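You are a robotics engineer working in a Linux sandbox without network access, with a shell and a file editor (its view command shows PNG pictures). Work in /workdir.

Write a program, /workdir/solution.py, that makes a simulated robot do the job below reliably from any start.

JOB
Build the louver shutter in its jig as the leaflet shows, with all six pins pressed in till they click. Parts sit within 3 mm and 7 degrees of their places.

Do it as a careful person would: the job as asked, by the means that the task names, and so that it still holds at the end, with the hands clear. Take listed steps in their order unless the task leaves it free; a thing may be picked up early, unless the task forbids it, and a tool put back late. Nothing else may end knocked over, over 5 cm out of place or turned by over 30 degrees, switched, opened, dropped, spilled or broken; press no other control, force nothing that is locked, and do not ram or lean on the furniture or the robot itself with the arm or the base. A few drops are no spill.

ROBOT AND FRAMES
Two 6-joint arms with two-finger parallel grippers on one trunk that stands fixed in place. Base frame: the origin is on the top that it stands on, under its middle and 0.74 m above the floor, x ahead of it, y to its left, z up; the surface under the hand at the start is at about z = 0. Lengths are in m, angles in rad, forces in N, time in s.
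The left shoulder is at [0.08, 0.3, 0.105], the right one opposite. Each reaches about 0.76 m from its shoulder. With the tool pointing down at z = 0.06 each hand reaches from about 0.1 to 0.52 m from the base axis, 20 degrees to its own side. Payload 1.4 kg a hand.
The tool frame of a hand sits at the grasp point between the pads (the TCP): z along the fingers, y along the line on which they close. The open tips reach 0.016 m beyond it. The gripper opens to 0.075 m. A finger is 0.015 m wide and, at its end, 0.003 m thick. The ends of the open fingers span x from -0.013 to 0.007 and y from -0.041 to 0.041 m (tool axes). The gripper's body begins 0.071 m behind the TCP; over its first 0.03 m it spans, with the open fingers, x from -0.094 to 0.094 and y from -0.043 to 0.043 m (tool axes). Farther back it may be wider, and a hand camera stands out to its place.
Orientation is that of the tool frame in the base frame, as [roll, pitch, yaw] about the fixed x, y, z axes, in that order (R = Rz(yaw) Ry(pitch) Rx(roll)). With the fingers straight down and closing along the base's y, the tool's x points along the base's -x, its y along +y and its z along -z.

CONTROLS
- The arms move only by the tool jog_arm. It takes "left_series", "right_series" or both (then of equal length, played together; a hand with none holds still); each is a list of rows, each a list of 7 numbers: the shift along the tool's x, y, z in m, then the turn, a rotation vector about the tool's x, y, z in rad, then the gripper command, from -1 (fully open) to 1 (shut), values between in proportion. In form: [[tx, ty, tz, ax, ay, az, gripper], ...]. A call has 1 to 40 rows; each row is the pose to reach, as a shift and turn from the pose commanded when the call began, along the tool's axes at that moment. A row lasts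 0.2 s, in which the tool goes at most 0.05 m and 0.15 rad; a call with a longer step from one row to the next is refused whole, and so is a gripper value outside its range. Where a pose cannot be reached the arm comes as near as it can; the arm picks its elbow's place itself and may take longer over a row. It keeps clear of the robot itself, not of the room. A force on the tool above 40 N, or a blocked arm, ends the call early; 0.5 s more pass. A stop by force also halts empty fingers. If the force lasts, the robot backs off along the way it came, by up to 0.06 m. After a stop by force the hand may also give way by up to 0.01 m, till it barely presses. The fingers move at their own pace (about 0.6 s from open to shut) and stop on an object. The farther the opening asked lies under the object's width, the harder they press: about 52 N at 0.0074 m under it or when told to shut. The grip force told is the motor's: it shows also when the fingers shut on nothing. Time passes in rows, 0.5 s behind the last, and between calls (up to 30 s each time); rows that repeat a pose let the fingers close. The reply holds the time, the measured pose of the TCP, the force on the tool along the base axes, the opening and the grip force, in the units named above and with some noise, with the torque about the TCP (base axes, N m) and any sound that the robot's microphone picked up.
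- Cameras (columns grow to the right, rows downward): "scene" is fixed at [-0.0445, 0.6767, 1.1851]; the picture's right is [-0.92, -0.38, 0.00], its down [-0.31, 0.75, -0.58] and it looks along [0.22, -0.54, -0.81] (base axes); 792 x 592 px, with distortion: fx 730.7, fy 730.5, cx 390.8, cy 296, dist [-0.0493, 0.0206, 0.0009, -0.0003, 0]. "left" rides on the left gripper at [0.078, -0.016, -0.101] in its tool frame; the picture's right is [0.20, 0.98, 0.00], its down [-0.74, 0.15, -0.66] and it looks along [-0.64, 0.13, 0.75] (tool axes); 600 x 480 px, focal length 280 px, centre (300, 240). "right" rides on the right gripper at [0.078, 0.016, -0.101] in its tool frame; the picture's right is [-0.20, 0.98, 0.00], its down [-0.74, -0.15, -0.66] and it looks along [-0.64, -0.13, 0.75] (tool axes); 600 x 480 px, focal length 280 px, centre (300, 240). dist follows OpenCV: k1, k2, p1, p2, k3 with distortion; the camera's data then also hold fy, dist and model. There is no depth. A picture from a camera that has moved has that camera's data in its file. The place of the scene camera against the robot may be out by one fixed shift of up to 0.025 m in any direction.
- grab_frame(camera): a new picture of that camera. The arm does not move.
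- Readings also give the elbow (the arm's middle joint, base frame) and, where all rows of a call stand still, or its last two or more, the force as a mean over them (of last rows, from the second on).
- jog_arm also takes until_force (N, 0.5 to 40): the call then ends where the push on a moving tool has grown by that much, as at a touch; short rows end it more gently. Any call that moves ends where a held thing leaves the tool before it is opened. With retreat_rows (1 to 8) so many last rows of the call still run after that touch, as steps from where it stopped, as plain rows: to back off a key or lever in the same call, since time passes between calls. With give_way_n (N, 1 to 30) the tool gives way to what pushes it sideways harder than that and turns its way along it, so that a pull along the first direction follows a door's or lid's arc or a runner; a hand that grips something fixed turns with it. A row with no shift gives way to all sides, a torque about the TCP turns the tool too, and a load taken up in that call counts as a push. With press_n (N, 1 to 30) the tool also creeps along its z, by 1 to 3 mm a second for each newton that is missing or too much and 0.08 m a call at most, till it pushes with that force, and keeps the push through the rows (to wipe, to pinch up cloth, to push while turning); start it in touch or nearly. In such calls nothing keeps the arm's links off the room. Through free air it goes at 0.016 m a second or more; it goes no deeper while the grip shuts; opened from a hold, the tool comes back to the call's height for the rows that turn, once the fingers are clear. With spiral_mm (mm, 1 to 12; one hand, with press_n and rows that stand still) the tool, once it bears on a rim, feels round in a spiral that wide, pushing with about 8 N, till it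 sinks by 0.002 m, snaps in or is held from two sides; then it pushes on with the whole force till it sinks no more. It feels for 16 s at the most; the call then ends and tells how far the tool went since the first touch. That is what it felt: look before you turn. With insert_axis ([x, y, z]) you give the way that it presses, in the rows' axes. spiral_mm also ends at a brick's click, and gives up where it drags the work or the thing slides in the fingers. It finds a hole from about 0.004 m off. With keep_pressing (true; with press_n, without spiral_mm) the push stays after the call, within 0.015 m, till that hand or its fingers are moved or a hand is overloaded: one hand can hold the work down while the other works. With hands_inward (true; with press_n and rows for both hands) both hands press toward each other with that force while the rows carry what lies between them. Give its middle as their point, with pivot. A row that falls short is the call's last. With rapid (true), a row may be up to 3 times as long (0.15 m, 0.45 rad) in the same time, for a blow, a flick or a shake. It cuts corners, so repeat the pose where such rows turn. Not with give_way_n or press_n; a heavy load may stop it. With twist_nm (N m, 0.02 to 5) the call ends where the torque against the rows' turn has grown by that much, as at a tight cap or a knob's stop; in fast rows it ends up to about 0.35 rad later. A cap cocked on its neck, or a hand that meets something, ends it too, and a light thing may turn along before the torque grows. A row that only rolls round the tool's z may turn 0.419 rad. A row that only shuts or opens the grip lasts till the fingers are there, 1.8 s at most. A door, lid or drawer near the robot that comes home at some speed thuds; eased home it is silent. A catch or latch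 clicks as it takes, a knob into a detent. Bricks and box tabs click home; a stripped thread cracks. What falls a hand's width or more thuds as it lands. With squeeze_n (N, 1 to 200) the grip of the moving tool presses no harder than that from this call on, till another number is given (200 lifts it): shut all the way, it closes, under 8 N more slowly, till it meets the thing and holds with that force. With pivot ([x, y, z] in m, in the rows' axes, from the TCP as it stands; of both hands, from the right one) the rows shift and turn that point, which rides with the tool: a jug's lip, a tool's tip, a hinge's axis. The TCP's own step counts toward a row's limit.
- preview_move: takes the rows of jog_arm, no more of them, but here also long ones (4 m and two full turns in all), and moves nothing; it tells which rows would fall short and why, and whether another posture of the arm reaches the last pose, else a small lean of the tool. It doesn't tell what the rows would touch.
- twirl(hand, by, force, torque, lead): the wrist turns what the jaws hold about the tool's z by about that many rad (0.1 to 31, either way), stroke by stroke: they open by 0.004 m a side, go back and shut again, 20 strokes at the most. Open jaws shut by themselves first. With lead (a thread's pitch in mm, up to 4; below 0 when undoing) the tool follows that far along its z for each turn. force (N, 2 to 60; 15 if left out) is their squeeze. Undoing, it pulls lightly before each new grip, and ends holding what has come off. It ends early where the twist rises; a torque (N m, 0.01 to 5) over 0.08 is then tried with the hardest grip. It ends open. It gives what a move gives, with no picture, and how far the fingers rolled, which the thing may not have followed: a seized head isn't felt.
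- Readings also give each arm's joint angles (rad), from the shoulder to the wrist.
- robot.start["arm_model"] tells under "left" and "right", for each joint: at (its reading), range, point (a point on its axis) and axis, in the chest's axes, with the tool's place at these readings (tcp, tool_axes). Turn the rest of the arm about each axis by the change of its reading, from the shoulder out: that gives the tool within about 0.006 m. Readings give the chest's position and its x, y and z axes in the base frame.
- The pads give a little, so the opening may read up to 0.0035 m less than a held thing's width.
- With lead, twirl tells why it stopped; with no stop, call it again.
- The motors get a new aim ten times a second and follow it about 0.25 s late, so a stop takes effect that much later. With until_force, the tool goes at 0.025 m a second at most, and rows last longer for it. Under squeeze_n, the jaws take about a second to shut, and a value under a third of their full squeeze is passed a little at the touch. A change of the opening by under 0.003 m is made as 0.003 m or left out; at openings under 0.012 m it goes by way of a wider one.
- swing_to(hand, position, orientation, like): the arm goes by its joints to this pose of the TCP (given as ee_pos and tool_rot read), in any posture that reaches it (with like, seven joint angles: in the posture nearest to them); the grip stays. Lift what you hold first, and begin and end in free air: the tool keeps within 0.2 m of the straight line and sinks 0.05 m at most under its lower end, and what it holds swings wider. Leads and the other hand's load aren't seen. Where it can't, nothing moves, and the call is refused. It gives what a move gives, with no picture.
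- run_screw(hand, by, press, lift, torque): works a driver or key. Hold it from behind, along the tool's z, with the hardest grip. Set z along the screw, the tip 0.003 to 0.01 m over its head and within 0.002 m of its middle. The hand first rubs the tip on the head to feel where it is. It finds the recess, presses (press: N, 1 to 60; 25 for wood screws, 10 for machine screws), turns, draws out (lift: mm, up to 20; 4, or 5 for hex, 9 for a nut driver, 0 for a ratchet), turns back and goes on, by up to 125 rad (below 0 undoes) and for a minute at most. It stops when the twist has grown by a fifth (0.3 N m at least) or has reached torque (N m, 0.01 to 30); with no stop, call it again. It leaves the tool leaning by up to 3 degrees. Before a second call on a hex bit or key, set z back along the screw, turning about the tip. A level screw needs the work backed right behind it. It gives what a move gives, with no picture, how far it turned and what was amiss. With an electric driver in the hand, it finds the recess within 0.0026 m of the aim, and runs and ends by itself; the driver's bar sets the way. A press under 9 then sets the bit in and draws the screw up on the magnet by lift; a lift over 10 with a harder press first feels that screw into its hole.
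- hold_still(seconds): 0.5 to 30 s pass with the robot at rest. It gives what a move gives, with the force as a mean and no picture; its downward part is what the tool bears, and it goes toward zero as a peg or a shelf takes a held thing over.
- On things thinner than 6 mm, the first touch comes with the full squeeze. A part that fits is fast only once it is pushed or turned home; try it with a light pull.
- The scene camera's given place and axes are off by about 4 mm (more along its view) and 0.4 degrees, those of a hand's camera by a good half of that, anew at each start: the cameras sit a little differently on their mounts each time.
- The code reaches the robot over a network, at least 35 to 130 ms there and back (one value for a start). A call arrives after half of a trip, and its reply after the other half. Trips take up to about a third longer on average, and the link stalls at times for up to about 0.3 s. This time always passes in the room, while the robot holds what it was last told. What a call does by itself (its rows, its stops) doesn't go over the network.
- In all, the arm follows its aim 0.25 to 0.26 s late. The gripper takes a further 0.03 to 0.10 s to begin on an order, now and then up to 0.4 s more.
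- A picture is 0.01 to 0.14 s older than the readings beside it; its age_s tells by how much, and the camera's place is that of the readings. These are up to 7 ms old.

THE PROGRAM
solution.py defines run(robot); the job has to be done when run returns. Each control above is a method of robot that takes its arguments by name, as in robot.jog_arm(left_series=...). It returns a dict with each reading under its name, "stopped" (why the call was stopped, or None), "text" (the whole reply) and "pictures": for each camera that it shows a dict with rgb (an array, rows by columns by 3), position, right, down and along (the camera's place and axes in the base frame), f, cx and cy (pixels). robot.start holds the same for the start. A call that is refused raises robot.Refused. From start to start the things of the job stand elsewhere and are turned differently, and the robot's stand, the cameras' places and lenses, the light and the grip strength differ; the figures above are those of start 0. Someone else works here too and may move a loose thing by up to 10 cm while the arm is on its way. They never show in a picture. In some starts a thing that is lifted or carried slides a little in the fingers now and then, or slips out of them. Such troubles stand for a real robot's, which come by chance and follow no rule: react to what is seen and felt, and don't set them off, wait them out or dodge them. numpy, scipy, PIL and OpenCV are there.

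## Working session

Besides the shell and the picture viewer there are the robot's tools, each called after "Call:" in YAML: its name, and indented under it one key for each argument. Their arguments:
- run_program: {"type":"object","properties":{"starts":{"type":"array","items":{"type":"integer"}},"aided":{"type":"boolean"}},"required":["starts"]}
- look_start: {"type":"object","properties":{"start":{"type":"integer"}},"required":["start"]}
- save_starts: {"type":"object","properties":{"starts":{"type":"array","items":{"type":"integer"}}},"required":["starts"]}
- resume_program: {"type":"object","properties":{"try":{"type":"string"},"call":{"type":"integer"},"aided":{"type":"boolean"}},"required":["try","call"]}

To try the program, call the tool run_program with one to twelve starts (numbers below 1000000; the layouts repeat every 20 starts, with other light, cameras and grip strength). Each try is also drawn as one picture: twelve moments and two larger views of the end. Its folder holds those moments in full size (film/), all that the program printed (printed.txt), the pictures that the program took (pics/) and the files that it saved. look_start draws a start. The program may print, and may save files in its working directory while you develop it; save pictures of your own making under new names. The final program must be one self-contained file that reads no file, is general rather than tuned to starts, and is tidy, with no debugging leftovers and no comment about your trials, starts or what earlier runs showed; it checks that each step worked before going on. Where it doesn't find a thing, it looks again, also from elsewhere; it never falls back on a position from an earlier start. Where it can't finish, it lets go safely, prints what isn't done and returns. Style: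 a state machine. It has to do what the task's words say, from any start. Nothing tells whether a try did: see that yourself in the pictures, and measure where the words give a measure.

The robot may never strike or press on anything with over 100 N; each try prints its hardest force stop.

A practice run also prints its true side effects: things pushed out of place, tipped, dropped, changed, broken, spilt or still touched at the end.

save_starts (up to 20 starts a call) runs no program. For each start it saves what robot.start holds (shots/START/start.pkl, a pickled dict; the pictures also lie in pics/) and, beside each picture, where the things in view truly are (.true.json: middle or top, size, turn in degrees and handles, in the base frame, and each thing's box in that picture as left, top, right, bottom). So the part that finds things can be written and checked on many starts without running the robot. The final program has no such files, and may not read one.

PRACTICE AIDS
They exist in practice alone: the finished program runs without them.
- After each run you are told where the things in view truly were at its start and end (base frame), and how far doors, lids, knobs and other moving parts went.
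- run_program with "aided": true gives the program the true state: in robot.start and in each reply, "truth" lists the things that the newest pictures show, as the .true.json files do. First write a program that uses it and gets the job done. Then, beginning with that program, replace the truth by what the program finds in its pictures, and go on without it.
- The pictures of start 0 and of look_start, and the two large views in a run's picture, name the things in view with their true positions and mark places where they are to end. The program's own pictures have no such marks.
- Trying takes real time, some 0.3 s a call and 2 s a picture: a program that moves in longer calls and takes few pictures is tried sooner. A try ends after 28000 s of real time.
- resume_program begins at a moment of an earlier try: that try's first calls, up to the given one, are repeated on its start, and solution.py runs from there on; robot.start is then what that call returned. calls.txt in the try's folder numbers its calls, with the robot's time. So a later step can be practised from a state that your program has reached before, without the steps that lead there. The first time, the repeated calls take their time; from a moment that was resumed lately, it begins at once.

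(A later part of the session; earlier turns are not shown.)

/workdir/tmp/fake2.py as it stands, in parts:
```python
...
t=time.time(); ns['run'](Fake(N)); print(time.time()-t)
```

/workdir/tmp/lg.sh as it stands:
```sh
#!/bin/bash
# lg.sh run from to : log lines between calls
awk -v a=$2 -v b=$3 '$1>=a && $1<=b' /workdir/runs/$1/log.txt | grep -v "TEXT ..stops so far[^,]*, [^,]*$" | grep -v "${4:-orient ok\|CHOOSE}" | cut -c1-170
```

```bash
cd /workdir/tmp; ./lg.sh 030_start54 266 900 "orient ok\|CHOOSE\| miss \|held ok" | head -120
```

```text
266 ROUTE t=0 cpu=0 slat 9 
266 FIT t=0 cpu=0 slat 9 
273   DROP slat 9
277 CHECK t=748 cpu=1 slat 9 
279       slat at [-0.2 -105.1 28.0] ok 56 1.00 56 / 55 1.00 55 [-0.0 1.0 0.6 1.8 -0.0 0.0]
279 JUDGE t=750 cpu=2 slat 9 
279   OFF slat 9 [0.0 1.1 -0.2 1.8 0.0 0.0] [1.7 -0.1]
279 FETCH t=750 cpu=3 slat 10 
279   plan right sides 0.30 [0.0 -410.0 27.5] [0.00 0.00 -1.00]
281       slat at [-0.8 -409.5 27.6] ok 97 0.90 74 / 98 0.91 79 [-0.8 0.5 0.1 -0.2 -0.0 -0.1]
285 ROUTE t=765 cpu=4 slat 10 
285 FIT t=765 cpu=4 slat 10 
289   DROP slat 10
293 CHECK t=779 cpu=5 slat 10 
295       slat at [-0.7 -130.7 27.4] FAILED 18 0.34 -17 / 24 0.38 -30 [0.0 0.0 0.0 0.0 0.0 0.0]
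297       slat at [-0.2 -132.3 27.4] FAILED 31 0.34 -39 / 39 0.43 -19 [0.0 0.0 0.0 0.0 0.0 0.0]
299       slat at [1.0 -131.3 27.4] FAILED 27 0.30 -41 / 46 0.44 -31 [0.0 0.0 0.0 0.0 0.0 0.0]
299 RECOVER t=790 cpu=6 slat 10 a slat is not where it was
301 SEARCH t=793 cpu=6 slat 10 
305   FOUND slat [1.3 -172.1 48.4] [92 -2 -2] doubt 0.0
305 JUDGE t=802 cpu=11 slat 10 
305   OFF slat 10 [1.2 -13.5 43.2 47.4 -2.7 -0.7] [28.0 52.9]
305 RECOVER t=802 cpu=11 slat 10 the slat 10 is not in its seat
307 FETCH t=806 cpu=12 slat 10 
307   plan left top 1.12 [1.3 -172.1 48.4] [0.11 0.04 -0.99]
311       slat at [1.7 -171.8 47.7] ok 104 1.00 139 / 104 1.00 139 [0.4 0.4 -0.7 -2.0 0.8 0.1]
316       slat at [1.8 -171.5 47.6] ok 102 0.99 131 / 102 0.99 131 [0.1 0.3 -0.0 -0.8 0.1 -0.0]
320 ROUTE t=844 cpu=14 slat 10 
320 HAND_OVER t=844 cpu=16 slat 10 
320   plan sides 1.02 [22.0 -51.9 102.1] [-0.13 0.71 -0.70]
325       slat at [22.7 -49.8 101.0] ok 57 0.97 27 / 56 0.97 29 [0.2 0.9 0.1 -1.0 0.4 -0.6]
329       slat at [22.6 -49.6 101.0] ok 63 0.94 25 / 62 0.98 30 [-0.0 0.2 -0.0 -0.1 -0.1 0.1]
334 ROUTE t=882 cpu=17 slat 10 
335 FIT t=887 cpu=17 slat 10 
345 CHECK t=913 cpu=18 slat 10 
347       slat at [-0.3 -130.9 27.9] ok 61 0.98 60 / 61 0.98 60 [0.0 0.7 0.5 1.6 0.0 -0.0]
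347 JUDGE t=916 cpu=18 slat 10 
347   OFF slat 10 [0.0 0.9 -0.2 1.6 -0.0 -0.0] [1.3 -0.1]
347 FETCH t=916 cpu=18 strip 1 
347   plan left sides 0.48 [147.0 0.0 27.4] [-0.00 -0.30 -0.96]
350       strip at [147.0 0.8 27.0] ok 129 1.00 155 / 129 1.00 154 [-0.0 0.8 -0.4 -0.2 0.2 -0.0]
353       strip at [147.3 1.1 27.2] ok 127 0.99 149 / 127 0.99 147 [0.3 0.2 0.2 -0.0 -0.0 0.0]
357 ROUTE t=942 cpu=19 strip 1 
357 FIT t=942 cpu=19 strip 1 
361   DROP strip 1
365 CHECK t=956 cpu=20 strip 1 
366       strip at [-87.4 0.3 43.9] ok 80 0.94 70 / 73 0.86 60 [-2.8 0.1 -0.3 -0.1 -0.0 -0.2]
366 JUDGE t=956 cpu=20 strip 1 
366   OFF strip 1 [0.1 2.8 -0.3 -0.0 0.1 -0.2] [3.3 -0.1]
366 RECOVER t=956 cpu=20 strip 1 the strip 1 is not in its seat
368 FETCH t=959 cpu=21 strip 1 
368   plan right sides 0.48 [-87.4 0.3 43.9] [0.00 0.20 -0.98]
371       strip at [-87.1 -0.3 45.0] ok 120 0.88 137 / 122 0.89 139 [0.2 -0.6 1.1 -0.2 -1.4 -0.2]
374       strip at [-87.0 -1.0 45.3] ok 124 0.91 133 / 123 0.90 133 [0.1 -0.7 0.3 0.0 -0.7 -0.0]
378 ROUTE t=987 cpu=22 strip 1 
378 FIT t=987 cpu=22 strip 1 
385 CHECK t=1004 cpu=23 strip 1 
386       strip at [-83.1 0.7 44.9] ok 133 0.98 148 / 131 0.96 149 [0.3 -0.2 0.7 -0.0 -0.8 0.0]
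386 JUDGE t=1004 cpu=23 strip 1 
386   OFF strip 1 [-0.2 -0.3 0.7 -0.8 0.0 0.0] [0.4 1.0]
386 FETCH t=1004 cpu=23 strip 2 
386   plan left sides 1.00 [211.0 0.0 27.4] [-0.00 -0.48 -0.88]
389       strip at [210.8 1.1 26.9] ok 120 1.00 152 / 120 1.00 152 [-0.2 1.1 -0.5 -0.1 0.2 0.0]
392       strip at [210.8 1.3 27.0] ok 117 1.00 149 / 117 1.00 147 [0.1 0.2 0.0 -0.0 -0.0 -0.0]
396 ROUTE t=1033 cpu=24 strip 2 
396 FIT t=1033 cpu=24 strip 2 
398    l check<approach<strip<fit<fit orient FAILED 30 0.97 [0.0 0.0 0.0 0.0 0.0 0.0]
400    l check<approach<strip<fit<fit orient FAILED 34 0.92 [0.0 0.0 0.0 0.0 0.0 0.0]
403 CHECK t=1051 cpu=25 strip 2 
404    l check orient FAILED 27 0.87 [0.0 0.0 0.0 0.0 0.0 0.0]
404       strip at [83.5 -1.0 44.4] ok 116 0.99 138 / 116 0.99 143 [-0.6 -0.5 0.2 -0.1 0.5 -0.0]
404 JUDGE t=1051 cpu=26 strip 2 
404   OFF strip 2 [-0.5 0.6 0.2 0.5 0.1 -0.0] [0.6 0.8]
404 SEARCH t=1051 cpu=26 pin 1 
407   FOUND pin [-69.9 -463.7 11.1] [107 -107 37] doubt 0.5
407 SEARCH t=1060 cpu=30 pin 1 
409   FOUND pin [150.2 -419.1 19.5] [35 -85 35] doubt 0.0
409   FOUND pin [104.1 -414.7 19.3] [-3 -90 -3] doubt 0.0
409   FOUND pin [96.3 -340.5 19.5] [77 -64 78] doubt 0.0
409   FOUND pin [264.5 -434.7 10.8] [0 -140 -4] doubt 0.0
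409   FOUND pin [221.5 -262.7 19.5] [-114 -25 -113] doubt 0.5
409 FETCH t=1068 cpu=35 pin 1 
409   plan right head 0.47 [221.5 -262.7 19.5] [0.30 0.14 -0.94]
411       pin at [221.8 -263.0 19.5] [0.90 0.44 0.00] [0.3 -0.3 -0.0 0.2 -0.6 1.2]
414       pin at [221.7 -263.0 19.3] [0.89 0.46 0.00] [-0.1 0.0 -0.1 -0.1 0.2 1.4]
418 ROUTE t=1094 cpu=38 pin 1 
418 HAND_OVER t=1094 cpu=40 pin 1 
418   plan shank 0.30 [-11.9 13.4 103.7] [0.58 -0.06 -0.81]
422       pin at [-10.0 11.1 103.4] ok 40 0.93 31 / 40 0.98 34 [0.7 -1.2 -0.1 0.1 -0.3 -0.0]
424       pin at [-9.8 11.3 104.0] ok 42 0.84 26 / 42 0.84 28 [0.5 0.3 -0.4 0.0 -0.1 -0.0]
429 ROUTE t=1126 cpu=42 pin 1 
430 HAND_OVER t=1130 cpu=42 pin 1 
430   plan end 0.37 [32.0 1.1 157.3] [-0.13 0.99 -0.02]
436       pin at [32.9 -0.5 155.5] ok 38 0.95 28 / 38 0.95 29 [1.3 0.7 -0.5 0.0 -0.1 0.0]
439       pin at [34.2 -0.3 156.0] ok 39 0.81 23 / 40 0.83 24 [1.3 -0.4 0.1 -0.0 -0.0 0.0]
444 ROUTE t=1172 cpu=43 pin 1 
445 FIT t=1176 cpu=43 pin 1 
447    r check<approach<pin<fit<fit<r orient FAILED 38 0.69 [0.0 0.0 0.0 0.0 0.0 0.0]
449       strip at [83.3 -2.0 44.4] ok 151 0.94 141 / 153 0.94 146 [-0.6 -0.9 -0.0 -0.0 -0.1 -0.1]
453   DROP pin 1
457 CHECK t=1208 cpu=44 pin 1 
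458    r check orient FAILED 39 0.66 [0.0 0.0 0.0 0.0 0.0 0.0]
458       pin at [82.8 -171.5 58.5] ok 7 0.17 -30 / 46 0.92 39 / 46 0.94 41 [-1.1 -0.9 10.8 1.7 -2.5 -0.0]
458 JUDGE t=1208 cpu=45 pin 1 
458   OFF pin 1 [-1.1 -0.9 10.8 1.7 -2.5 -0.0] [1.5 10.9]
458 PRESS t=1208 cpu=45 pin 1 
460    r press<press orient FAILED 39 0.66 [0.0 0.0 0.0 0.0 0.0 0.0]
466 CHECK t=1228 cpu=45 pin 1 
467    r check orient FAILED 41 0.66 [0.0 0.0 0.0 0.0 0.0 0.0]
467       pin at [82.7 -171.3 54.5] ok 25 0.62 3 / 41 1.00 40 / 40 1.00 40 [-1.1 -0.7 6.8 -0.0 -0.9 -0.0]
467 JUDGE t=1228 cpu=45 pin 1 
467   OFF pin 1 [-1.1 -0.7 6.8 -0.0 -0.9 -0.0] [1.3 6.8]
467 PRESS t=1228 cpu=45 pin 1 
469    r press<press orient FAILED 41 0.65 [0.0 0.0 0.0 0.0 0.0 0.0]
475    TEXT ['heard: snap']
477 CHECK t=1257 cpu=46 pin 1 
477 FINISH t=1257 cpu=46 pin 1 
```

```bash
cd /workdir; cp -r src tmp/src_ctx13; sed -n 1,94p src/a_geometry.py; cat src/d_chain.py | sed -n 1,161p; python -m pyflakes --version 2>/dev/null
```

```text
import time
from contextlib import contextmanager
from copy import copy
from functools import lru_cache
from itertools import product

import cv2
import numpy as np
from scipy.ndimage import gaussian_filter1d, maximum_filter1d
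from scipy.spatial.transform import Rotation

MM = 0.001
DEG = np.pi / 180
X, Y, Z = np.eye(3)
DOWN = np.diag([-1.0, 1.0, -1.0])
SIDES = (-1, 1)
RANDOM = np.random.default_rng(0)


# ---------------------------------------------------------------- rigid motions

def turn(vector):
    return cv2.Rodrigues(np.asarray(vector, float))[0]


def turn_of(matrix):
    return Rotation.from_matrix(matrix).as_rotvec()


def turns(axis, angles):
    cross, angles = np.cross(np.eye(3), axis), np.asarray(angles)[..., None, None]
    return np.eye(3) + np.sin(angles) * cross + (1 - np.cos(angles)) * (cross @ cross)


def unit(v):
    return v / np.maximum(np.linalg.norm(v, axis=-1, keepdims=True), 1e-12)


def pose(position=(0, 0, 0), rotation=None):
    T = np.eye(4)
    T[:3, 3] = position
    if rotation is not None:
        T[:3, :3] = rotation
    return T


def poses(positions, rotations):
    T = np.tile(np.eye(4), (len(positions), 1, 1))
    T[:, :3, 3], T[:, :3, :3] = positions, rotations
    return T


def inverse(T):
    return pose(-T[:3, :3].T @ T[:3, 3], T[:3, :3].T)


def apply(T, points):
    return np.asarray(points) @ T[:3, :3].T + T[:3, 3]


def apply_each(stack, points):
    return points @ np.swapaxes(stack[..., :3, :3], -1, -2) + stack[..., None, :3, 3]


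def shifted(T, vector):
    return pose(T[:3, 3] + vector, T[:3, :3])


def about(point, delta):
    """The motion that turns by delta[3:] about a point and shifts it by delta[:3]."""
    R = turn(delta[3:])
    return pose(point - R @ point + delta[:3], R)


def gap(A, B):
    """Shift and turn that take pose A to pose B."""
    return np.r_[B[:3, 3] - A[:3, 3], turn_of(B[:3, :3] @ A[:3, :3].T)]


def between(A, B, share):
    return about(A[:3, 3], share * gap(A, B)) @ A


def spread(shift, tilt, axes=None):
    """Covariance of a pose from its deviations in mm and degrees along the given axes."""
    C = np.diag(np.r_[np.broadcast_to(shift, 3) * MM, np.broadcast_to(tilt, 3) * DEG] ** 2)
    B = np.kron(np.eye(2), np.eye(3) if axes is None else axes)
    return B @ C @ B.T


def upright(yaw=0.0, pitch=0.0):
    """Fingers down, camera behind them as seen along yaw; pitch swings the fingertips ahead."""
    return turn(yaw * Z) @ turn(-pitch * Y) @ DOWN



# ---------------------------------------------------------------- kinematics

def turned(axis, angles, vectors):
    return (turns(axis, angles) @ np.asarray(vectors)[..., None])[..., 0]


def angle_about(axis, u, v):
    return np.arctan2(np.cross(u, v) @ axis, np.sum(u * v, -1) - (u @ axis) * (v @ axis))


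class Chain:
    """An arm of a yaw joint, three parallel pitch joints, a wrist yaw and a roll, in the base frame."""

    # Distances that the camera, the middle of the hand and the wrist have to keep.
    FROM_UPPER_ARM, FROM_MAST = np.array([0.068, 0.12, 0.068]), np.array([0.065, 0.11, 0.075])

    def __init__(self, model, chest, camera):
        self.balls = np.array([camera + (0.005, 0, -0.014), (-0.015, 0, -0.057), (0, 0, -0.18)])
        joints = [k for k, (low, high) in enumerate(model["range"]) if high > low]
        self.home, self.limits = np.array(model["at"])[joints], np.array(model["range"])[joints]
        self.points = apply(chest, np.array(model["point"])[joints])
        self.axes = unit(np.array(model["axis"])[joints] @ chest[:3, :3].T)
        self.tool = chest @ pose(model["tcp"], Rotation.from_matrix(np.transpose(model["tool_axes"])).as_matrix())
        self.upper = self.points[2] - self.points[1]
        self.wrist = self.points[5] + self.axes[5] * ((self.points[4] - self.points[5]) @ self.axes[5])

    def forward(self, q):
        """The tool's pose, and the points and axes of the joints."""
        T, points, axes = np.eye(4), [], []
        for point, axis, angle in zip(self.points, self.axes, q - self.home):
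            points.append(apply(T, point))
            axes.append(T[:3, :3] @ axis)
            T = T @ about(point, np.r_[0, 0, 0, angle * axis])
        return T @ self.tool, np.array(points), np.array(axes)

    def solve(self, T):
        """Joint angles for one pose or a stack of them, and how far the arm is from being stretched out."""
        p, a, n = self.points, self.axes, self.axes[1]
        G = T @ inverse(self.tool)
        wrist = G[..., :3, :3] @ self.wrist + G[..., :3, 3] - p[0]
        yaw = angle_about(a[0], self.wrist - p[0], wrist)
        wrist, R = turned(a[0], -yaw, wrist) + p[0], turns(a[0], -yaw) @ G[..., :3, :3]
        pitch = angle_about(n, np.cross(n, a[5]), np.cross(n, R @ a[5]))
        span = wrist + turned(n, pitch, p[3] - self.wrist) - p[1]
        upper, fore = self.upper, p[3] - p[2]
        cosine = (np.sum(span ** 2, -1) - upper @ upper - fore @ fore) / (2 * np.linalg.norm(upper) * np.linalg.norm(fore))
        elbow = np.arccos(np.clip(cosine, -1, 1)) - angle_about(n, upper, fore)
        shoulder = angle_about(n, upper + turned(n, elbow, fore), span)
        R = turns(n, -pitch) @ R
        swivel = angle_about(a[4], a[5], R @ a[5])
        roll = angle_about(a[5], a[4], turned(a[4], -swivel, R @ a[4]))
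        q = self.home + np.stack([yaw, shoulder, elbow, pitch - shoulder - elbow, swivel, roll], -1)
        middle = self.limits.mean(1)
        q = (q - middle + np.pi) % (2 * np.pi) - np.pi + middle
        return q, 4 * (0.985 - np.abs(cosine))

    def margin(self, q):
        """How far the joints are from their limits and, a centimetre counting as 0.1, the hand from the robot's body."""
        balls, room = apply(self.tool, self.balls), []
        for k in range(5, -1, -1):
            balls = turned(self.axes[k], (q - self.home)[..., k, None], balls - self.points[k]) + self.points[k]
            if k == 2:
                along = np.clip((balls - self.points[1]) @ self.upper / (self.upper @ self.upper), 0, 1)
                room.append(np.linalg.norm(balls - self.points[1] - along[..., None] * self.upper, axis=-1) - self.FROM_UPPER_ARM)
        room.append(np.linalg.norm(balls[..., :2], axis=-1) - self.FROM_MAST)
        return np.concatenate([q - self.limits[:, 0], self.limits[:, 1] - q, 10 * room[0], 10 * room[1]], -1).min(-1)


class Calibration:
    """A Kalman filter for where an arm stands and how its tool truly lies against its readings.

    The state holds six values each for: the stand, the tool on its flange, the joints' offsets,
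    their sag under the hand's weight, and their slack, which is new after every move."""

    SLACK = np.array([2.3, 0.6, 0.6, 0.8, 0.8, 0.8]) * 1e-3

    def __init__(self, chain, stand, q):
        self.chain, self.stand, self.q = chain, stand, q
        self.state, self.shunned = np.zeros(30), []
        deviation = np.r_[0.05, 0.05, 0.005, 0.009, 0.009, 0.04, np.repeat([0.0006, 0.002, 0.005, 0.05, 0.02, 0.06], 3), self.SLACK]
        self.covariance = np.diag(deviation ** 2)

    def follow(self, q, strained=False):
        self.q = q
        self.state[24:] = self.covariance[24:] = self.covariance[:, 24:] = 0
        self.covariance[24:, 24:] = np.diag((self.SLACK + 0.008 * strained) ** 2)

    @property
    def base(self):
        return about(np.zeros(3), self.state[:6]) @ self.stand

    @property
    def flange(self):
        return about(np.zeros(3), self.state[6:12])

    def levers(self, q):
        tool, points, axes = self.chain.forward(q)
        return np.sum(axes * np.cross(apply(tool, (-0.04, 0, -0.11)) - points, -Z), 1)

    def errors(self, q):
        return self.state[12:18] + self.state[18:24] * self.levers(q)

    def tool_at(self, q):
        return self.base @ self.chain.forward(q + self.errors(q))[0] @ self.flange

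    def tool(self):
        return self.tool_at(self.q + self.state[24:])

    def readings_for(self, T):
        """The joint readings at which the tool truly has pose T."""
        true = self.chain.solve(inverse(self.base) @ T @ inverse(self.flange))[0]
        return true - self.errors(true - self.state[12:18])

    def posture(self, T):
        """For a pose, or each of a stack: the joints' readings, roughly, and the margin with which it is reached."""
        true, stretch = self.chain.solve(inverse(self.base) @ T @ inverse(self.flange))
        q = true - self.errors(self.q)
        motor = apply_each(T, apply(inverse(self.chain.tool), self.chain.wrist[None]))[..., 0, 1] + 0.05 * np.sin(q[..., 0])
        from_wall = motor - WALL.boxes[0, 1, 1] - 0.055
        return q, np.minimum(np.minimum(stretch, 10 * from_wall), self.chain.margin(q))

    def margin(self, T):
        return self.posture(T)[1]

    def ease(self, T):
        """Like the margin, but below zero near a limit, never over 0.35, and less for a twisted wrist."""
        q, margin = self.posture(T)
        for shunned in self.shunned:
            margin = np.minimum(margin, np.abs(q - shunned).max(-1) - 0.15)
        return np.minimum(margin - 0.05, 0.35) * (1 - 0.1 * np.abs(q[..., 5]))

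    def slopes(self, pivot):
        tool, points, axes = self.chain.forward(self.q + self.errors(self.q))
        tool, points, axes = self.base @ tool, apply(self.base, points), axes @ self.base[:3, :3].T

        def turning(points, axes):
            return np.c_[np.cross(axes, pivot - points), axes].T

        def free(T):
            return np.c_[np.r_[T[:3, :3], np.zeros((3, 3))], turning(T[:3, 3], T[:3, :3].T)]

        joints = turning(points, axes)
        return np.c_[free(np.eye(4)), free(tool), joints, joints * self.levers(self.q), joints]

    def doubt(self, pivot):
        slopes = self.slopes(pivot)
        return slopes @ self.covariance @ slopes.T

    def learn(self, mount, camera, information, play=0):
        """Takes in the pose of the hand's camera as a picture gave it."""
        noise = np.linalg.inv(information + np.linalg.inv(spread(50, 20))) + spread(0.12, 0.035) + play
        prior = self.state.copy()
        for _ in range(3):
            believed = self.tool() @ mount
            slopes = self.slopes(believed[:3, 3])
            gain = self.covariance @ slopes.T @ np.linalg.inv(slopes @ self.covariance @ slopes.T + noise)
            self.state = prior + gain @ (gap(believed, camera) + slopes @ (self.state - prior))
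        self.covariance -= gain @ slopes @ self.covariance
        self.covariance = (self.covariance + self.covariance.T) / 2
```

```bash
cd /workdir; export OMP_NUM_THREADS=1; python - <<'E'
p='src/a_geometry.py'; s=open(p).read()
if not s.startswith('"""'):
    s='''"""Builds the louver shutter in its jig: the middle rail, ten slats, two cover strips and six pins, in the leaflet's order.

The hands' cameras lay a model of the kit on their pictures. That finds the jig and the parts, shows how a
part lies in the fingers, and corrects the arms' readings. The state machine is the class Builder at the end."""

'''+s
    open(p,'w').write(s)
E
./build.sh; grep -n -i "start [0-9]\|trial \|debug\|pickle\|open(\|truth\|TODO" solution.py; grep -n "print(" solution.py
python - <<'E'
import ast,re
src=open('/workdir/solution.py').read(); t=ast.parse(src)
names=[n.name for n in ast.walk(t) if isinstance(n,(ast.FunctionDef,ast.ClassDef))]
names+=[x.id for n in t.body if isinstance(n,ast.Assign) for tt in n.targets for x in ast.walk(tt) if isinstance(x,ast.Name)]
print('unused:',[n for n in set(names) if len(re.findall(r'\b'+n+r'\b',src))<2 and not n.startswith('__')])
print('longest line',max(map(len,src.split('\n'))))
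E
cd tmp; (timeout 150 python fake2.py 3 0.0 2>&1 | tail -3) & (timeout 150 python fake2.py 6 0.08 2>&1 | tail -14); wait
```

```text
2232 solution.py
2148:            print(f"trouble: the {self.job.name} has slipped from the fingers")
2197:        print("trouble:", self.trouble)
2214:        print("giving up:", self.trouble)
2225:                    print("trouble:", trouble)
2227:        print("not done: " + ", ".join(undone) if undone else "the shutter is built")
unused: []
longest line 150
trouble: the slat does not enter its grooves
pin left shank 0.40 -1.0
pin right shank 0.09 -0.78
pin right shank 0.30 0.0
trouble: the pin 3 has slipped from the fingers
pin right shank 0.52 0.0
pin right shank 0.52 0.0
pin right shank 0.75 -0.0
the shutter is built
57.31726908683777
pin left head 0.47 -0.0
the shutter is built
60.5756995677948
```

Call:
run_program:
  starts: [68,69,70,71,72,73,74,75,76,77,78,79]

```text
start 68: the program ran to its end; ended at 1774 s after 651 calls; force stops 0; side effects: none; picture: runs/031_start68/film.png
truly, at the start (base frame, m): louver slat middle [0.284, 0.195, 0.028], turned -90.0 degrees; louver slat middle [0.284, 0.235, 0.028], turned -90.0 degrees; louver slat middle [0.284, 0.275, 0.028], turned -90.0 degrees; louver slat middle [0.284, 0.315, 0.028], turned -90.0 degrees; louver slat middle [0.284, 0.355, 0.028], turned -90.0 degrees; louver slat middle [0.284, -0.305, 0.028], turned -90.0 degrees; louver slat middle [0.284, -0.345, 0.028], turned -90.0 degrees; louver slat middle [0.284, -0.385, 0.028], turned -90.0 degrees; louver slat middle [0.284, -0.425, 0.028], turned -90.0 degrees; louver slat middle [0.284, -0.465, 0.028], turned -90.0 degrees; middle rail middle [0.446, 0.265, 0.035], turned 0.0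 degrees; cover strip middle [0.431, -0.055, 0.028], turned -90.0 degrees; cover strip middle [0.495, -0.055, 0.028], turned -90.0 degrees; strip pin middle [0.408, -0.519, 0.007], turned -93.0 degrees; strip pin middle [0.401, -0.466, 0.02], turned -17.0 degrees; strip pin middle [0.436, -0.266, 0.02], turned 26.0 degrees
truly, at the end (base frame, m): louver slat middle [0.284, 0.058, 0.027], turned 90.0 degrees; louver slat middle [0.285, 0.033, 0.027], turned 90.0 degrees; louver slat middle [0.285, 0.009, 0.027], turned 90.0 degrees; louver slat middle [0.284, -0.016, 0.027], turned -90.0 degrees; louver slat middle [0.285, -0.088, 0.027], turned -90.0 degrees; louver slat middle [0.284, -0.113, 0.027], turned -90.0 degrees; louver slat middle [0.285, -0.137, 0.027], turned -90.0 degrees; louver slat middle [0.284, -0.162, 0.027], turned -90.0 degrees; louver slat middle [0.284, -0.186, 0.027], turned -90.0 degrees; middle rail middle [0.285, -0.055, 0.028], turned 90.0 degrees; cover strip middle [0.201, -0.055, 0.045], turned -90.0 degrees; cover strip middle [0.368, -0.054, 0.045], turned -90.0 degrees; strip pin middle [0.2, 0.115, 0.046], turned -145.0 degrees; strip pin middle [0.2, -0.225, 0.046], turned -12.0 degrees; strip pin middle [0.368, -0.225, 0.048], turned 3.0 degrees; strip pin middle [0.368, -0.055, 0.046], turned 30.0 degrees
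trouble: a slat is not where it was
trouble: the arm falls short
trouble: the arm falls short
trouble: the pin lies otherwise than planned for
the shutter is built

start 69: the program ran to its end; ended at 1659 s after 615 calls; force stops 0; side effects: none; picture: runs/031_start69/film.png
truly, at the start (base frame, m): louver slat middle [0.284, 0.295, 0.028], turned -90.0 degrees; louver slat middle [0.284, 0.335, 0.028], turned -90.0 degrees; louver slat middle [0.284, 0.375, 0.028], turned -90.0 degrees; louver slat middle [0.284, 0.415, 0.028], turned -90.0 degrees; louver slat middle [0.284, 0.455, 0.028], turned -90.0 degrees; louver slat middle [0.284, -0.205, 0.028], turned -90.0 degrees; louver slat middle [0.284, -0.245, 0.028], turned -90.0 degrees; louver slat middle [0.284, -0.285, 0.028], turned -90.0 degrees; louver slat middle [0.284, -0.325, 0.028], turned -90.0 degrees; louver slat middle [0.284, -0.365, 0.028], turned -90.0 degrees; middle rail middle [0.446, 0.365, 0.035], turned 0.0 degrees; cover strip middle [0.431, 0.045, 0.028], turned -90.0 degrees; cover strip middle [0.495, 0.045, 0.028], turned -90.0 degrees; strip pin middle [0.386, -0.23, 0.02], turned -64.0 degrees; strip pin middle [0.475, -0.184, 0.02], turned 101.0 degrees; strip pin middle [0.442, -0.396, 0.02], turned 121.0 degrees
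truly, at the end (base frame, m): louver slat middle [0.285, 0.181, 0.027], turned 90.0 degrees; louver slat middle [0.285, 0.157, 0.027], turned -90.0 degrees; louver slat middle [0.284, 0.132, 0.027], turned -90.0 degrees; louver slat middle [0.285, 0.108, 0.027], turned 90.0 degrees; louver slat middle [0.284, 0.083, 0.027], turned -90.0 degrees; louver slat middle [0.284, 0.011, 0.027], turned -90.0 degrees; louver slat middle [0.284, -0.014, 0.027], turned -90.0 degrees; louver slat middle [0.284, -0.038, 0.027], turned -90.0 degrees; louver slat middle [0.284, -0.063, 0.027], turned -90.0 degrees; louver slat middle [0.284, -0.087, 0.027], turned -90.0 degrees; middle rail middle [0.284, 0.045, 0.028], turned -90.0 degrees; cover strip middle [0.2, 0.045, 0.045], turned -90.0 degrees; cover strip middle [0.368, 0.044, 0.045], turned -90.0 degrees; strip pin middle [0.368, 0.044, 0.046], turned 39.0 degrees; strip pin middle [0.368, 0.214, 0.047], turned 80.0 degrees; strip pin middle [0.2, 0.044, 0.047], turned -9.0 degrees
the shutter is built

start 70: the program ran to its end; ended at 1656 s after 610 calls; force stops 0; side effects: none; picture: runs/031_start70/film.png
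truly, at the start (base frame, m): louver slat middle [0.284, 0.295, 0.028], turned -90.0 degrees; louver slat middle [0.284, 0.335, 0.028], turned -90.0 degrees; louver slat middle [0.284, 0.375, 0.028], turned -90.0 degrees; louver slat middle [0.284, 0.415, 0.028], turned -90.0 degrees; louver slat middle [0.284, 0.455, 0.028], turned -90.0 degrees; louver slat middle [0.284, -0.205, 0.028], turned -90.0 degrees; louver slat middle [0.284, -0.245, 0.028], turned -90.0 degrees; louver slat middle [0.284, -0.285, 0.028], turned -90.0 degrees; louver slat middle [0.284, -0.325, 0.028], turned -90.0 degrees; louver slat middle [0.284, -0.365, 0.028], turned -90.0 degrees; middle rail middle [0.446, 0.365, 0.035], turned 0.0 degrees; cover strip middle [0.431, 0.045, 0.028], turned -90.0 degrees; cover strip middle [0.495, 0.045, 0.028], turned -90.0 degrees; strip pin middle [0.395, -0.369, 0.02], turned -166.0 degrees; strip pin middle [0.285, -0.411, 0.007], turned 111.0 degrees; strip pin middle [0.207, -0.172, 0.02], turned -118.0 degrees
truly, at the end (base frame, m): louver slat middle [0.284, 0.182, 0.027], turned 90.0 degrees; louver slat middle [0.284, 0.157, 0.027], turned 90.0 degrees; louver slat middle [0.284, 0.133, 0.027], turned 90.0 degrees; louver slat middle [0.284, 0.108, 0.027], turned -90.0 degrees; louver slat middle [0.283, 0.084, 0.027], turned 90.0 degrees; louver slat middle [0.284, 0.011, 0.027], turned -90.0 degrees; louver slat middle [0.283, -0.013, 0.027], turned -90.0 degrees; louver slat middle [0.284, -0.038, 0.027], turned -90.0 degrees; louver slat middle [0.283, -0.062, 0.027], turned -90.0 degrees; louver slat middle [0.283, -0.087, 0.027], turned -90.0 degrees; middle rail middle [0.284, 0.045, 0.028], turned -90.0 degrees; cover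 strip middle [0.201, 0.044, 0.045], turned -90.0 degrees; cover strip middle [0.369, 0.045, 0.045], turned -90.0 degrees; strip pin middle [0.368, -0.125, 0.046], turned -133.0 degrees; strip pin middle [0.2, 0.045, 0.046], turned -143.0 degrees; strip pin middle [0.368, 0.045, 0.046], turned 81.0 degrees
the shutter is built

start 71: the program ran to its end; ended at 1542 s after 587 calls; force stops 0; side effects: none; picture: runs/031_start71/film.png
truly, at the start (base frame, m): louver slat middle [0.284, 0.295, 0.028], turned -90.0 degrees; louver slat middle [0.284, 0.335, 0.028], turned -90.0 degrees; louver slat middle [0.284, 0.375, 0.028], turned -90.0 degrees; louver slat middle [0.284, 0.415, 0.028], turned -90.0 degrees; louver slat middle [0.284, 0.455, 0.028], turned -90.0 degrees; louver slat middle [0.284, -0.205, 0.028], turned -90.0 degrees; louver slat middle [0.284, -0.245, 0.028], turned -90.0 degrees; louver slat middle [0.284, -0.285, 0.028], turned -90.0 degrees; louver slat middle [0.284, -0.325, 0.028], turned -90.0 degrees; louver slat middle [0.284, -0.365, 0.028], turned -90.0 degrees; middle rail middle [0.446, 0.365, 0.035], turned 0.0 degrees; cover strip middle [0.431, 0.045, 0.028], turned -90.0 degrees; cover strip middle [0.495, 0.045, 0.028], turned -90.0 degrees; strip pin middle [0.447, -0.189, 0.019], turned 79.0 degrees; strip pin middle [0.509, -0.212, 0.02], turned -167.0 degrees; strip pin middle [0.404, -0.374, 0.019], turned -161.0 degrees
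truly, at the end (base frame, m): louver slat middle [0.284, 0.181, 0.027], turned 90.0 degrees; louver slat middle [0.285, 0.157, 0.027], turned -90.0 degrees; louver slat middle [0.284, 0.132, 0.027], turned -90.0 degrees; louver slat middle [0.283, 0.108, 0.027], turned 90.0 degrees; louver slat middle [0.284, 0.083, 0.027], turned -90.0 degrees; louver slat middle [0.284, 0.011, 0.027], turned -90.0 degrees; louver slat middle [0.284, -0.014, 0.027], turned -90.0 degrees; louver slat middle [0.284, -0.038, 0.027], turned -90.0 degrees; louver slat middle [0.284, -0.063, 0.027], turned -90.0 degrees; louver slat middle [0.284, -0.087, 0.027], turned -90.0 degrees; middle rail middle [0.283, 0.044, 0.028], turned -90.0 degrees; cover strip middle [0.2, 0.044, 0.045], turned -90.0 degrees; cover strip middle [0.368, 0.044, 0.045], turned -90.0 degrees; strip pin middle [0.2, 0.044, 0.047], turned 108.0 degrees; strip pin middle [0.2, -0.126, 0.047], turned -174.0 degrees; strip pin middle [0.368, 0.044, 0.046], turned 61.0 degrees
trouble: a pin is not where it was
the shutter is built

start 72: the program ran to its end; ended at 1720 s after 593 calls; force stops 0; side effects: none; picture: runs/031_start72/film.png
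truly, at the start (base frame, m): louver slat middle [0.284, 0.195, 0.028], turned -90.0 degrees; louver slat middle [0.284, 0.235, 0.028], turned -90.0 degrees; louver slat middle [0.284, 0.275, 0.028], turned -90.0 degrees; louver slat middle [0.284, 0.315, 0.028], turned -90.0 degrees; louver slat middle [0.284, 0.355, 0.028], turned -90.0 degrees; louver slat middle [0.284, -0.305, 0.028], turned -90.0 degrees; louver slat middle [0.284, -0.345, 0.028], turned -90.0 degrees; louver slat middle [0.284, -0.385, 0.028], turned -90.0 degrees; louver slat middle [0.284, -0.425, 0.028], turned -90.0 degrees; louver slat middle [0.284, -0.465, 0.028], turned -90.0 degrees; middle rail middle [0.446, 0.265, 0.035], turned 0.0 degrees; cover strip middle [0.431, -0.055, 0.028], turned -90.0 degrees; cover strip middle [0.495, -0.055, 0.028], turned -90.0 degrees; strip pin middle [0.205, -0.532, 0.007], turned -39.0 degrees; strip pin middle [0.443, -0.287, 0.02], turned 126.0 degrees; strip pin middle [0.503, -0.301, 0.02], turned 78.0 degrees
truly, at the end (base frame, m): louver slat middle [0.284, 0.082, 0.027], turned -90.0 degrees; louver slat middle [0.284, 0.057, 0.027], turned -90.0 degrees; louver slat middle [0.285, 0.033, 0.027], turned 90.0 degrees; louver slat middle [0.284, 0.008, 0.027], turned -90.0 degrees; louver slat middle [0.284, -0.016, 0.027], turned -90.0 degrees; louver slat middle [0.284, -0.089, 0.027], turned -90.0 degrees; louver slat middle [0.284, -0.113, 0.027], turned -90.0 degrees; louver slat middle [0.284, -0.138, 0.027], turned -90.0 degrees; louver slat middle [0.285, -0.162, 0.027], turned -90.0 degrees; louver slat middle [0.284, -0.187, 0.027], turned -90.0 degrees; middle rail middle [0.285, -0.056, 0.028], turned 90.0 degrees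; cover strip middle [0.2, -0.055, 0.045], turned -90.0 degrees; cover strip middle [0.368, -0.054, 0.045], turned -90.0 degrees; strip pin middle [0.368, -0.225, 0.046], turned -157.0 degrees; strip pin middle [0.368, -0.055, 0.047], turned 115.0 degrees; strip pin middle [0.2, -0.055, 0.047], turned -173.0 degrees
the shutter is built

start 73: the program ran to its end; ended at 1767 s after 630 calls; force stops 0; side effects: none; picture: runs/031_start73/film.png
truly, at the start (base frame, m): louver slat middle [0.284, 0.295, 0.028], turned -90.0 degrees; louver slat middle [0.284, 0.335, 0.028], turned -90.0 degrees; louver slat middle [0.284, 0.375, 0.028], turned -90.0 degrees; louver slat middle [0.284, 0.415, 0.028], turned -90.0 degrees; louver slat middle [0.284, 0.455, 0.028], turned -90.0 degrees; louver slat middle [0.284, -0.205, 0.028], turned -90.0 degrees; louver slat middle [0.284, -0.245, 0.028], turned -90.0 degrees; louver slat middle [0.284, -0.285, 0.028], turned -90.0 degrees; louver slat middle [0.284, -0.325, 0.028], turned -90.0 degrees; louver slat middle [0.284, -0.365, 0.028], turned -90.0 degrees; middle rail middle [0.446, 0.365, 0.035], turned 0.0 degrees; cover strip middle [0.431, 0.045, 0.028], turned -90.0 degrees; cover strip middle [0.495, 0.045, 0.028], turned -90.0 degrees; strip pin middle [0.191, -0.17, 0.019], turned -171.0 degrees; strip pin middle [0.261, -0.398, 0.019], turned -167.0 degrees; strip pin middle [0.394, -0.356, 0.02], turned -177.0 degrees
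truly, at the end (base frame, m): louver slat middle [0.283, 0.182, 0.027], turned -90.0 degrees; louver slat middle [0.283, 0.158, 0.027], turned 90.0 degrees; louver slat middle [0.283, 0.133, 0.027], turned 90.0 degrees; louver slat middle [0.283, 0.109, 0.027], turned 90.0 degrees; louver slat middle [0.283, 0.084, 0.027], turned 90.0 degrees; louver slat middle [0.283, 0.012, 0.027], turned -90.0 degrees; louver slat middle [0.283, -0.013, 0.027], turned -90.0 degrees; louver slat middle [0.283, -0.037, 0.027], turned -90.0 degrees; louver slat middle [0.283, -0.062, 0.027], turned -90.0 degrees; louver slat middle [0.283, -0.086, 0.027], turned -90.0 degrees; middle rail middle [0.283, 0.045, 0.028], turned -90.0 degrees; cover strip middle [0.2, 0.045, 0.045], turned -90.0 degrees; cover strip middle [0.367, 0.045, 0.045], turned -90.0 degrees; strip pin middle [0.368, 0.045, 0.046], turned 160.0 degrees; strip pin middle [0.2, -0.125, 0.046], turned 21.0 degrees; strip pin middle [0.368, -0.125, 0.046], turned 43.0 degrees
the shutter is built

start 74: the program ran to its end; ended at 1640 s after 606 calls; force stops 0; side effects: none; picture: runs/031_start74/film.png
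truly, at the start (base frame, m): louver slat middle [0.284, 0.295, 0.028], turned -90.0 degrees; louver slat middle [0.284, 0.335, 0.028], turned -90.0 degrees; louver slat middle [0.284, 0.375, 0.028], turned -90.0 degrees; louver slat middle [0.284, 0.415, 0.028], turned -90.0 degrees; louver slat middle [0.284, 0.455, 0.028], turned -90.0 degrees; louver slat middle [0.284, -0.205, 0.028], turned -90.0 degrees; louver slat middle [0.284, -0.245, 0.028], turned -90.0 degrees; louver slat middle [0.284, -0.285, 0.028], turned -90.0 degrees; louver slat middle [0.284, -0.325, 0.028], turned -90.0 degrees; louver slat middle [0.284, -0.365, 0.028], turned -90.0 degrees; middle rail middle [0.446, 0.365, 0.035], turned 0.0 degrees; cover strip middle [0.431, 0.045, 0.028], turned -90.0 degrees; cover strip middle [0.495, 0.045, 0.028], turned -90.0 degrees; strip pin middle [0.55, -0.389, 0.013], turned -20.0 degrees; strip pin middle [0.438, -0.374, 0.02], turned 105.0 degrees; strip pin middle [0.391, -0.371, 0.02], turned 28.0 degrees
truly, at the end (base frame, m): louver slat middle [0.284, 0.182, 0.027], turned 90.0 degrees; louver slat middle [0.284, 0.158, 0.027], turned -90.0 degrees; louver slat middle [0.283, 0.133, 0.027], turned 90.0 degrees; louver slat middle [0.283, 0.109, 0.027], turned -90.0 degrees; louver slat middle [0.283, 0.084, 0.027], turned -90.0 degrees; louver slat middle [0.284, 0.012, 0.027], turned -90.0 degrees; louver slat middle [0.283, -0.013, 0.027], turned -90.0 degrees; louver slat middle [0.283, -0.037, 0.027], turned -90.0 degrees; louver slat middle [0.283, -0.062, 0.027], turned -90.0 degrees; louver slat middle [0.283, -0.086, 0.027], turned -90.0 degrees; middle rail middle [0.284, 0.045, 0.028], turned -90.0 degrees; cover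 strip middle [0.2, 0.046, 0.045], turned -90.0 degrees; cover strip middle [0.367, 0.044, 0.045], turned -90.0 degrees; strip pin middle [0.367, -0.125, 0.046], turned 51.0 degrees; strip pin middle [0.2, 0.215, 0.046], turned -68.0 degrees; strip pin middle [0.368, 0.045, 0.046], turned 37.0 degrees
the shutter is built

start 75: the program ran to its end; ended at 1715 s after 624 calls; force stops 0; side effects: none; picture: runs/031_start75/film.png
truly, at the start (base frame, m): louver slat middle [0.284, 0.295, 0.028], turned -90.0 degrees; louver slat middle [0.284, 0.335, 0.028], turned -90.0 degrees; louver slat middle [0.284, 0.375, 0.028], turned -90.0 degrees; louver slat middle [0.284, 0.415, 0.028], turned -90.0 degrees; louver slat middle [0.284, 0.455, 0.028], turned -90.0 degrees; louver slat middle [0.284, -0.205, 0.028], turned -90.0 degrees; louver slat middle [0.284, -0.245, 0.028], turned -90.0 degrees; louver slat middle [0.284, -0.285, 0.028], turned -90.0 degrees; louver slat middle [0.284, -0.325, 0.028], turned -90.0 degrees; louver slat middle [0.284, -0.365, 0.028], turned -90.0 degrees; middle rail middle [0.446, 0.365, 0.035], turned 0.0 degrees; cover strip middle [0.431, 0.045, 0.028], turned -90.0 degrees; cover strip middle [0.495, 0.045, 0.028], turned -90.0 degrees; strip pin middle [0.268, -0.171, 0.02], turned -172.0 degrees; strip pin middle [0.496, -0.197, 0.02], turned -57.0 degrees; strip pin middle [0.357, -0.425, 0.007], turned -149.0 degrees
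truly, at the end (base frame, m): louver slat middle [0.284, 0.183, 0.027], turned 90.0 degrees; louver slat middle [0.283, 0.158, 0.027], turned 90.0 degrees; louver slat middle [0.284, 0.134, 0.027], turned -90.0 degrees; louver slat middle [0.283, 0.109, 0.027], turned -90.0 degrees; louver slat middle [0.283, 0.085, 0.027], turned 90.0 degrees; louver slat middle [0.283, 0.012, 0.027], turned -90.0 degrees; louver slat middle [0.283, -0.012, 0.027], turned -90.0 degrees; louver slat middle [0.283, -0.037, 0.027], turned -90.0 degrees; louver slat middle [0.283, -0.061, 0.027], turned -90.0 degrees; louver slat middle [0.283, -0.086, 0.027], turned -90.0 degrees; middle rail middle [0.283, 0.045, 0.028], turned -90.0 degrees; cover strip middle [0.199, 0.045, 0.045], turned 90.0 degrees; cover strip middle [0.368, 0.046, 0.045], turned -90.0 degrees; strip pin middle [0.368, 0.045, 0.046], turned -141.0 degrees; strip pin middle [0.2, 0.046, 0.046], turned 125.0 degrees; strip pin middle [0.2, 0.216, 0.046], turned 64.0 degrees
the shutter is built

start 76: the program ran to its end; ended at 1328 s after 486 calls; force stops 0; side effects: none; picture: runs/031_start76/film.png
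truly, at the start (base frame, m): louver slat middle [0.284, 0.195, 0.028], turned -90.0 degrees; louver slat middle [0.284, 0.235, 0.028], turned -90.0 degrees; louver slat middle [0.284, 0.275, 0.028], turned -90.0 degrees; louver slat middle [0.284, 0.315, 0.028], turned -90.0 degrees; louver slat middle [0.284, 0.355, 0.028], turned -90.0 degrees; louver slat middle [0.284, -0.305, 0.028], turned -90.0 degrees; louver slat middle [0.284, -0.345, 0.028], turned -90.0 degrees; louver slat middle [0.284, -0.385, 0.028], turned -90.0 degrees; louver slat middle [0.284, -0.425, 0.028], turned -90.0 degrees; louver slat middle [0.284, -0.465, 0.028], turned -90.0 degrees; middle rail middle [0.446, 0.265, 0.035], turned 0.0 degrees; cover strip middle [0.431, -0.055, 0.028], turned -90.0 degrees; cover strip middle [0.495, -0.055, 0.028], turned -90.0 degrees; strip pin middle [0.347, -0.5, 0.02], turned 10.0 degrees; strip pin middle [0.445, -0.495, 0.02], turned 137.0 degrees; strip pin middle [0.539, -0.382, 0.007], turned 24.0 degrees
truly, at the end (base frame, m): louver slat middle [0.283, 0.033, 0.027], turned 90.0 degrees; louver slat middle [0.284, 0.008, 0.027], turned -90.0 degrees; louver slat middle [0.284, -0.016, 0.027], turned -90.0 degrees; louver slat middle [0.284, -0.089, 0.027], turned -90.0 degrees; louver slat middle [0.283, -0.113, 0.027], turned -90.0 degrees; louver slat middle [0.283, -0.137, 0.027], turned -90.0 degrees; louver slat middle [0.295, -0.278, 0.023], turned -90.0 degrees; louver slat middle [0.284, -0.465, 0.028], turned -90.0 degrees; middle rail middle [0.284, -0.055, 0.028], turned 90.0 degrees; cover strip middle [0.431, -0.055, 0.028], turned -90.0 degrees; cover strip middle [0.495, -0.055, 0.028], turned -90.0 degrees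; strip pin middle [0.347, -0.498, 0.02], turned 98.0 degrees; strip pin middle [0.444, -0.497, 0.02], turned -135.0 degrees; strip pin middle [0.539, -0.382, 0.007], turned 24.0 degrees; strip pin middle [0.514, -0.453, 0.02], turned 126.0 degrees; strip pin middle [0.515, -0.347, 0.02], turned -164.0 degrees
trouble: a slat is not where it was
trouble: the slat 9 is not in its seat
trouble: no hand gets at a slat
trouble: the slat 9 is not in its seat
trouble: no hand gets at a slat
trouble: the slat 9 is not in its seat
trouble: no hand gets at a slat
trouble: the slat 9 is not in its seat
trouble: no hand gets at a slat
trouble: the slat 9 is not in its seat
trouble: no hand gets at a slat
giving up: no hand gets at a slat
not done: slat 9, slat 10, strip 1, strip 2, pin 1, pin 2, pin 3, pin 4, pin 5, pin 6

start 77: the program ran to its end; ended at 1668 s after 615 calls; force stops 0; side effects: none; picture: runs/031_start77/film.png
truly, at the start (base frame, m): louver slat middle [0.284, 0.195, 0.028], turned -90.0 degrees; louver slat middle [0.284, 0.235, 0.028], turned -90.0 degrees; louver slat middle [0.284, 0.275, 0.028], turned -90.0 degrees; louver slat middle [0.284, 0.315, 0.028], turned -90.0 degrees; louver slat middle [0.284, 0.355, 0.028], turned -90.0 degrees; louver slat middle [0.284, -0.305, 0.028], turned -90.0 degrees; louver slat middle [0.284, -0.345, 0.028], turned -90.0 degrees; louver slat middle [0.284, -0.385, 0.028], turned -90.0 degrees; louver slat middle [0.284, -0.425, 0.028], turned -90.0 degrees; louver slat middle [0.284, -0.465, 0.028], turned -90.0 degrees; middle rail middle [0.446, 0.265, 0.035], turned 0.0 degrees; cover strip middle [0.431, -0.055, 0.028], turned -90.0 degrees; cover strip middle [0.495,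 -0.055, 0.028], turned -90.0 degrees; strip pin middle [0.466, -0.262, 0.02], turned 159.0 degrees; strip pin middle [0.522, -0.466, 0.02], turned 5.0 degrees; strip pin middle [0.463, -0.478, 0.02], turned -61.0 degrees
truly, at the end (base frame, m): louver slat middle [0.284, 0.083, 0.027], turned 90.0 degrees; louver slat middle [0.284, 0.058, 0.027], turned -90.0 degrees; louver slat middle [0.284, 0.034, 0.027], turned 90.0 degrees; louver slat middle [0.284, 0.009, 0.027], turned -90.0 degrees; louver slat middle [0.284, -0.015, 0.027], turned 90.0 degrees; louver slat middle [0.283, -0.088, 0.027], turned -90.0 degrees; louver slat middle [0.284, -0.112, 0.027], turned -90.0 degrees; louver slat middle [0.283, -0.137, 0.027], turned -90.0 degrees; louver slat middle [0.283, -0.161, 0.027], turned -90.0 degrees; louver slat middle [0.283, -0.186, 0.027], turned -90.0 degrees; middle rail middle [0.284, -0.055, 0.028], turned 90.0 degrees; cover strip middle [0.2, -0.053, 0.045], turned -90.0 degrees; cover strip middle [0.367, -0.054, 0.045], turned -90.0 degrees; strip pin middle [0.368, -0.224, 0.047], turned 179.0 degrees; strip pin middle [0.368, 0.116, 0.047], turned -19.0 degrees; strip pin middle [0.2, 0.116, 0.046], turned 29.0 degrees
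trouble: the pin lies otherwise than planned for
the shutter is built

start 78: the program ran to its end; ended at 1647 s after 586 calls; force stops 0; side effects: none; picture: runs/031_start78/film.png
truly, at the start (base frame, m): louver slat middle [0.284, 0.295, 0.028], turned -90.0 degrees; louver slat middle [0.284, 0.335, 0.028], turned -90.0 degrees; louver slat middle [0.284, 0.375, 0.028], turned -90.0 degrees; louver slat middle [0.284, 0.415, 0.028], turned -90.0 degrees; louver slat middle [0.284, 0.455, 0.028], turned -90.0 degrees; louver slat middle [0.284, -0.205, 0.028], turned -90.0 degrees; louver slat middle [0.284, -0.245, 0.028], turned -90.0 degrees; louver slat middle [0.284, -0.285, 0.028], turned -90.0 degrees; louver slat middle [0.284, -0.325, 0.028], turned -90.0 degrees; louver slat middle [0.284, -0.365, 0.028], turned -90.0 degrees; middle rail middle [0.446, 0.365, 0.035], turned 0.0 degrees; cover strip middle [0.431, 0.045, 0.028], turned -90.0 degrees; cover strip middle [0.495, 0.045, 0.028], turned -90.0 degrees; strip pin middle [0.518, -0.296, 0.02], turned -74.0 degrees; strip pin middle [0.541, -0.244, 0.013], turned -124.0 degrees; strip pin middle [0.527, -0.402, 0.02], turned -40.0 degrees
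truly, at the end (base frame, m): louver slat middle [0.284, 0.182, 0.027], turned 90.0 degrees; louver slat middle [0.284, 0.158, 0.027], turned -90.0 degrees; louver slat middle [0.284, 0.133, 0.027], turned 90.0 degrees; louver slat middle [0.284, 0.109, 0.027], turned -90.0 degrees; louver slat middle [0.284, 0.084, 0.027], turned 90.0 degrees; louver slat middle [0.284, 0.012, 0.027], turned -90.0 degrees; louver slat middle [0.284, -0.013, 0.027], turned -90.0 degrees; louver slat middle [0.284, -0.037, 0.027], turned -90.0 degrees; louver slat middle [0.284, -0.062, 0.027], turned -90.0 degrees; louver slat middle [0.284, -0.086, 0.027], turned -90.0 degrees; middle rail middle [0.283, 0.045, 0.028], turned -90.0 degrees; cover strip middle [0.201, 0.044, 0.045], turned -90.0 degrees; cover strip middle [0.368, 0.045, 0.045], turned -90.0 degrees; strip pin middle [0.2, -0.125, 0.047], turned 162.0 degrees; strip pin middle [0.368, 0.215, 0.046], turned -56.0 degrees; strip pin middle [0.2, 0.045, 0.047], turned -115.0 degrees
the shutter is built

start 79: the program ran to its end; ended at 1642 s after 593 calls; force stops 0; side effects: none; picture: runs/031_start79/film.png
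truly, at the start (base frame, m): louver slat middle [0.284, 0.295, 0.028], turned -90.0 degrees; louver slat middle [0.284, 0.335, 0.028], turned -90.0 degrees; louver slat middle [0.284, 0.375, 0.028], turned -90.0 degrees; louver slat middle [0.284, 0.415, 0.028], turned -90.0 degrees; louver slat middle [0.284, 0.455, 0.028], turned -90.0 degrees; louver slat middle [0.284, -0.205, 0.028], turned -90.0 degrees; louver slat middle [0.284, -0.245, 0.028], turned -90.0 degrees; louver slat middle [0.284, -0.285, 0.028], turned -90.0 degrees; louver slat middle [0.284, -0.325, 0.028], turned -90.0 degrees; louver slat middle [0.284, -0.365, 0.028], turned -90.0 degrees; middle rail middle [0.446, 0.365, 0.035], turned 0.0 degrees; cover strip middle [0.431, 0.045, 0.028], turned -90.0 degrees; cover strip middle [0.495, 0.045, 0.028], turned -90.0 degrees; strip pin middle [0.384, -0.237, 0.02], turned -113.0 degrees; strip pin middle [0.44, -0.424, 0.007], turned -179.0 degrees; strip pin middle [0.505, -0.244, 0.02], turned 146.0 degrees
truly, at the end (base frame, m): louver slat middle [0.283, 0.182, 0.027], turned 90.0 degrees; louver slat middle [0.284, 0.158, 0.027], turned 90.0 degrees; louver slat middle [0.283, 0.133, 0.027], turned 90.0 degrees; louver slat middle [0.283, 0.109, 0.027], turned -90.0 degrees; louver slat middle [0.283, 0.084, 0.027], turned -90.0 degrees; louver slat middle [0.283, 0.012, 0.027], turned -90.0 degrees; louver slat middle [0.283, -0.013, 0.027], turned -90.0 degrees; louver slat middle [0.283, -0.037, 0.027], turned -90.0 degrees; louver slat middle [0.283, -0.062, 0.027], turned -90.0 degrees; louver slat middle [0.283, -0.086, 0.027], turned -90.0 degrees; middle rail middle [0.283, 0.045, 0.028], turned -90.0 degrees; cover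 strip middle [0.2, 0.044, 0.045], turned -90.0 degrees; cover strip middle [0.368, 0.044, 0.045], turned -90.0 degrees; strip pin middle [0.2, -0.125, 0.046], turned -22.0 degrees; strip pin middle [0.2, 0.045, 0.046], turned -97.0 degrees; strip pin middle [0.368, 0.045, 0.046], turned -115.0 degrees
the shutter is built
```

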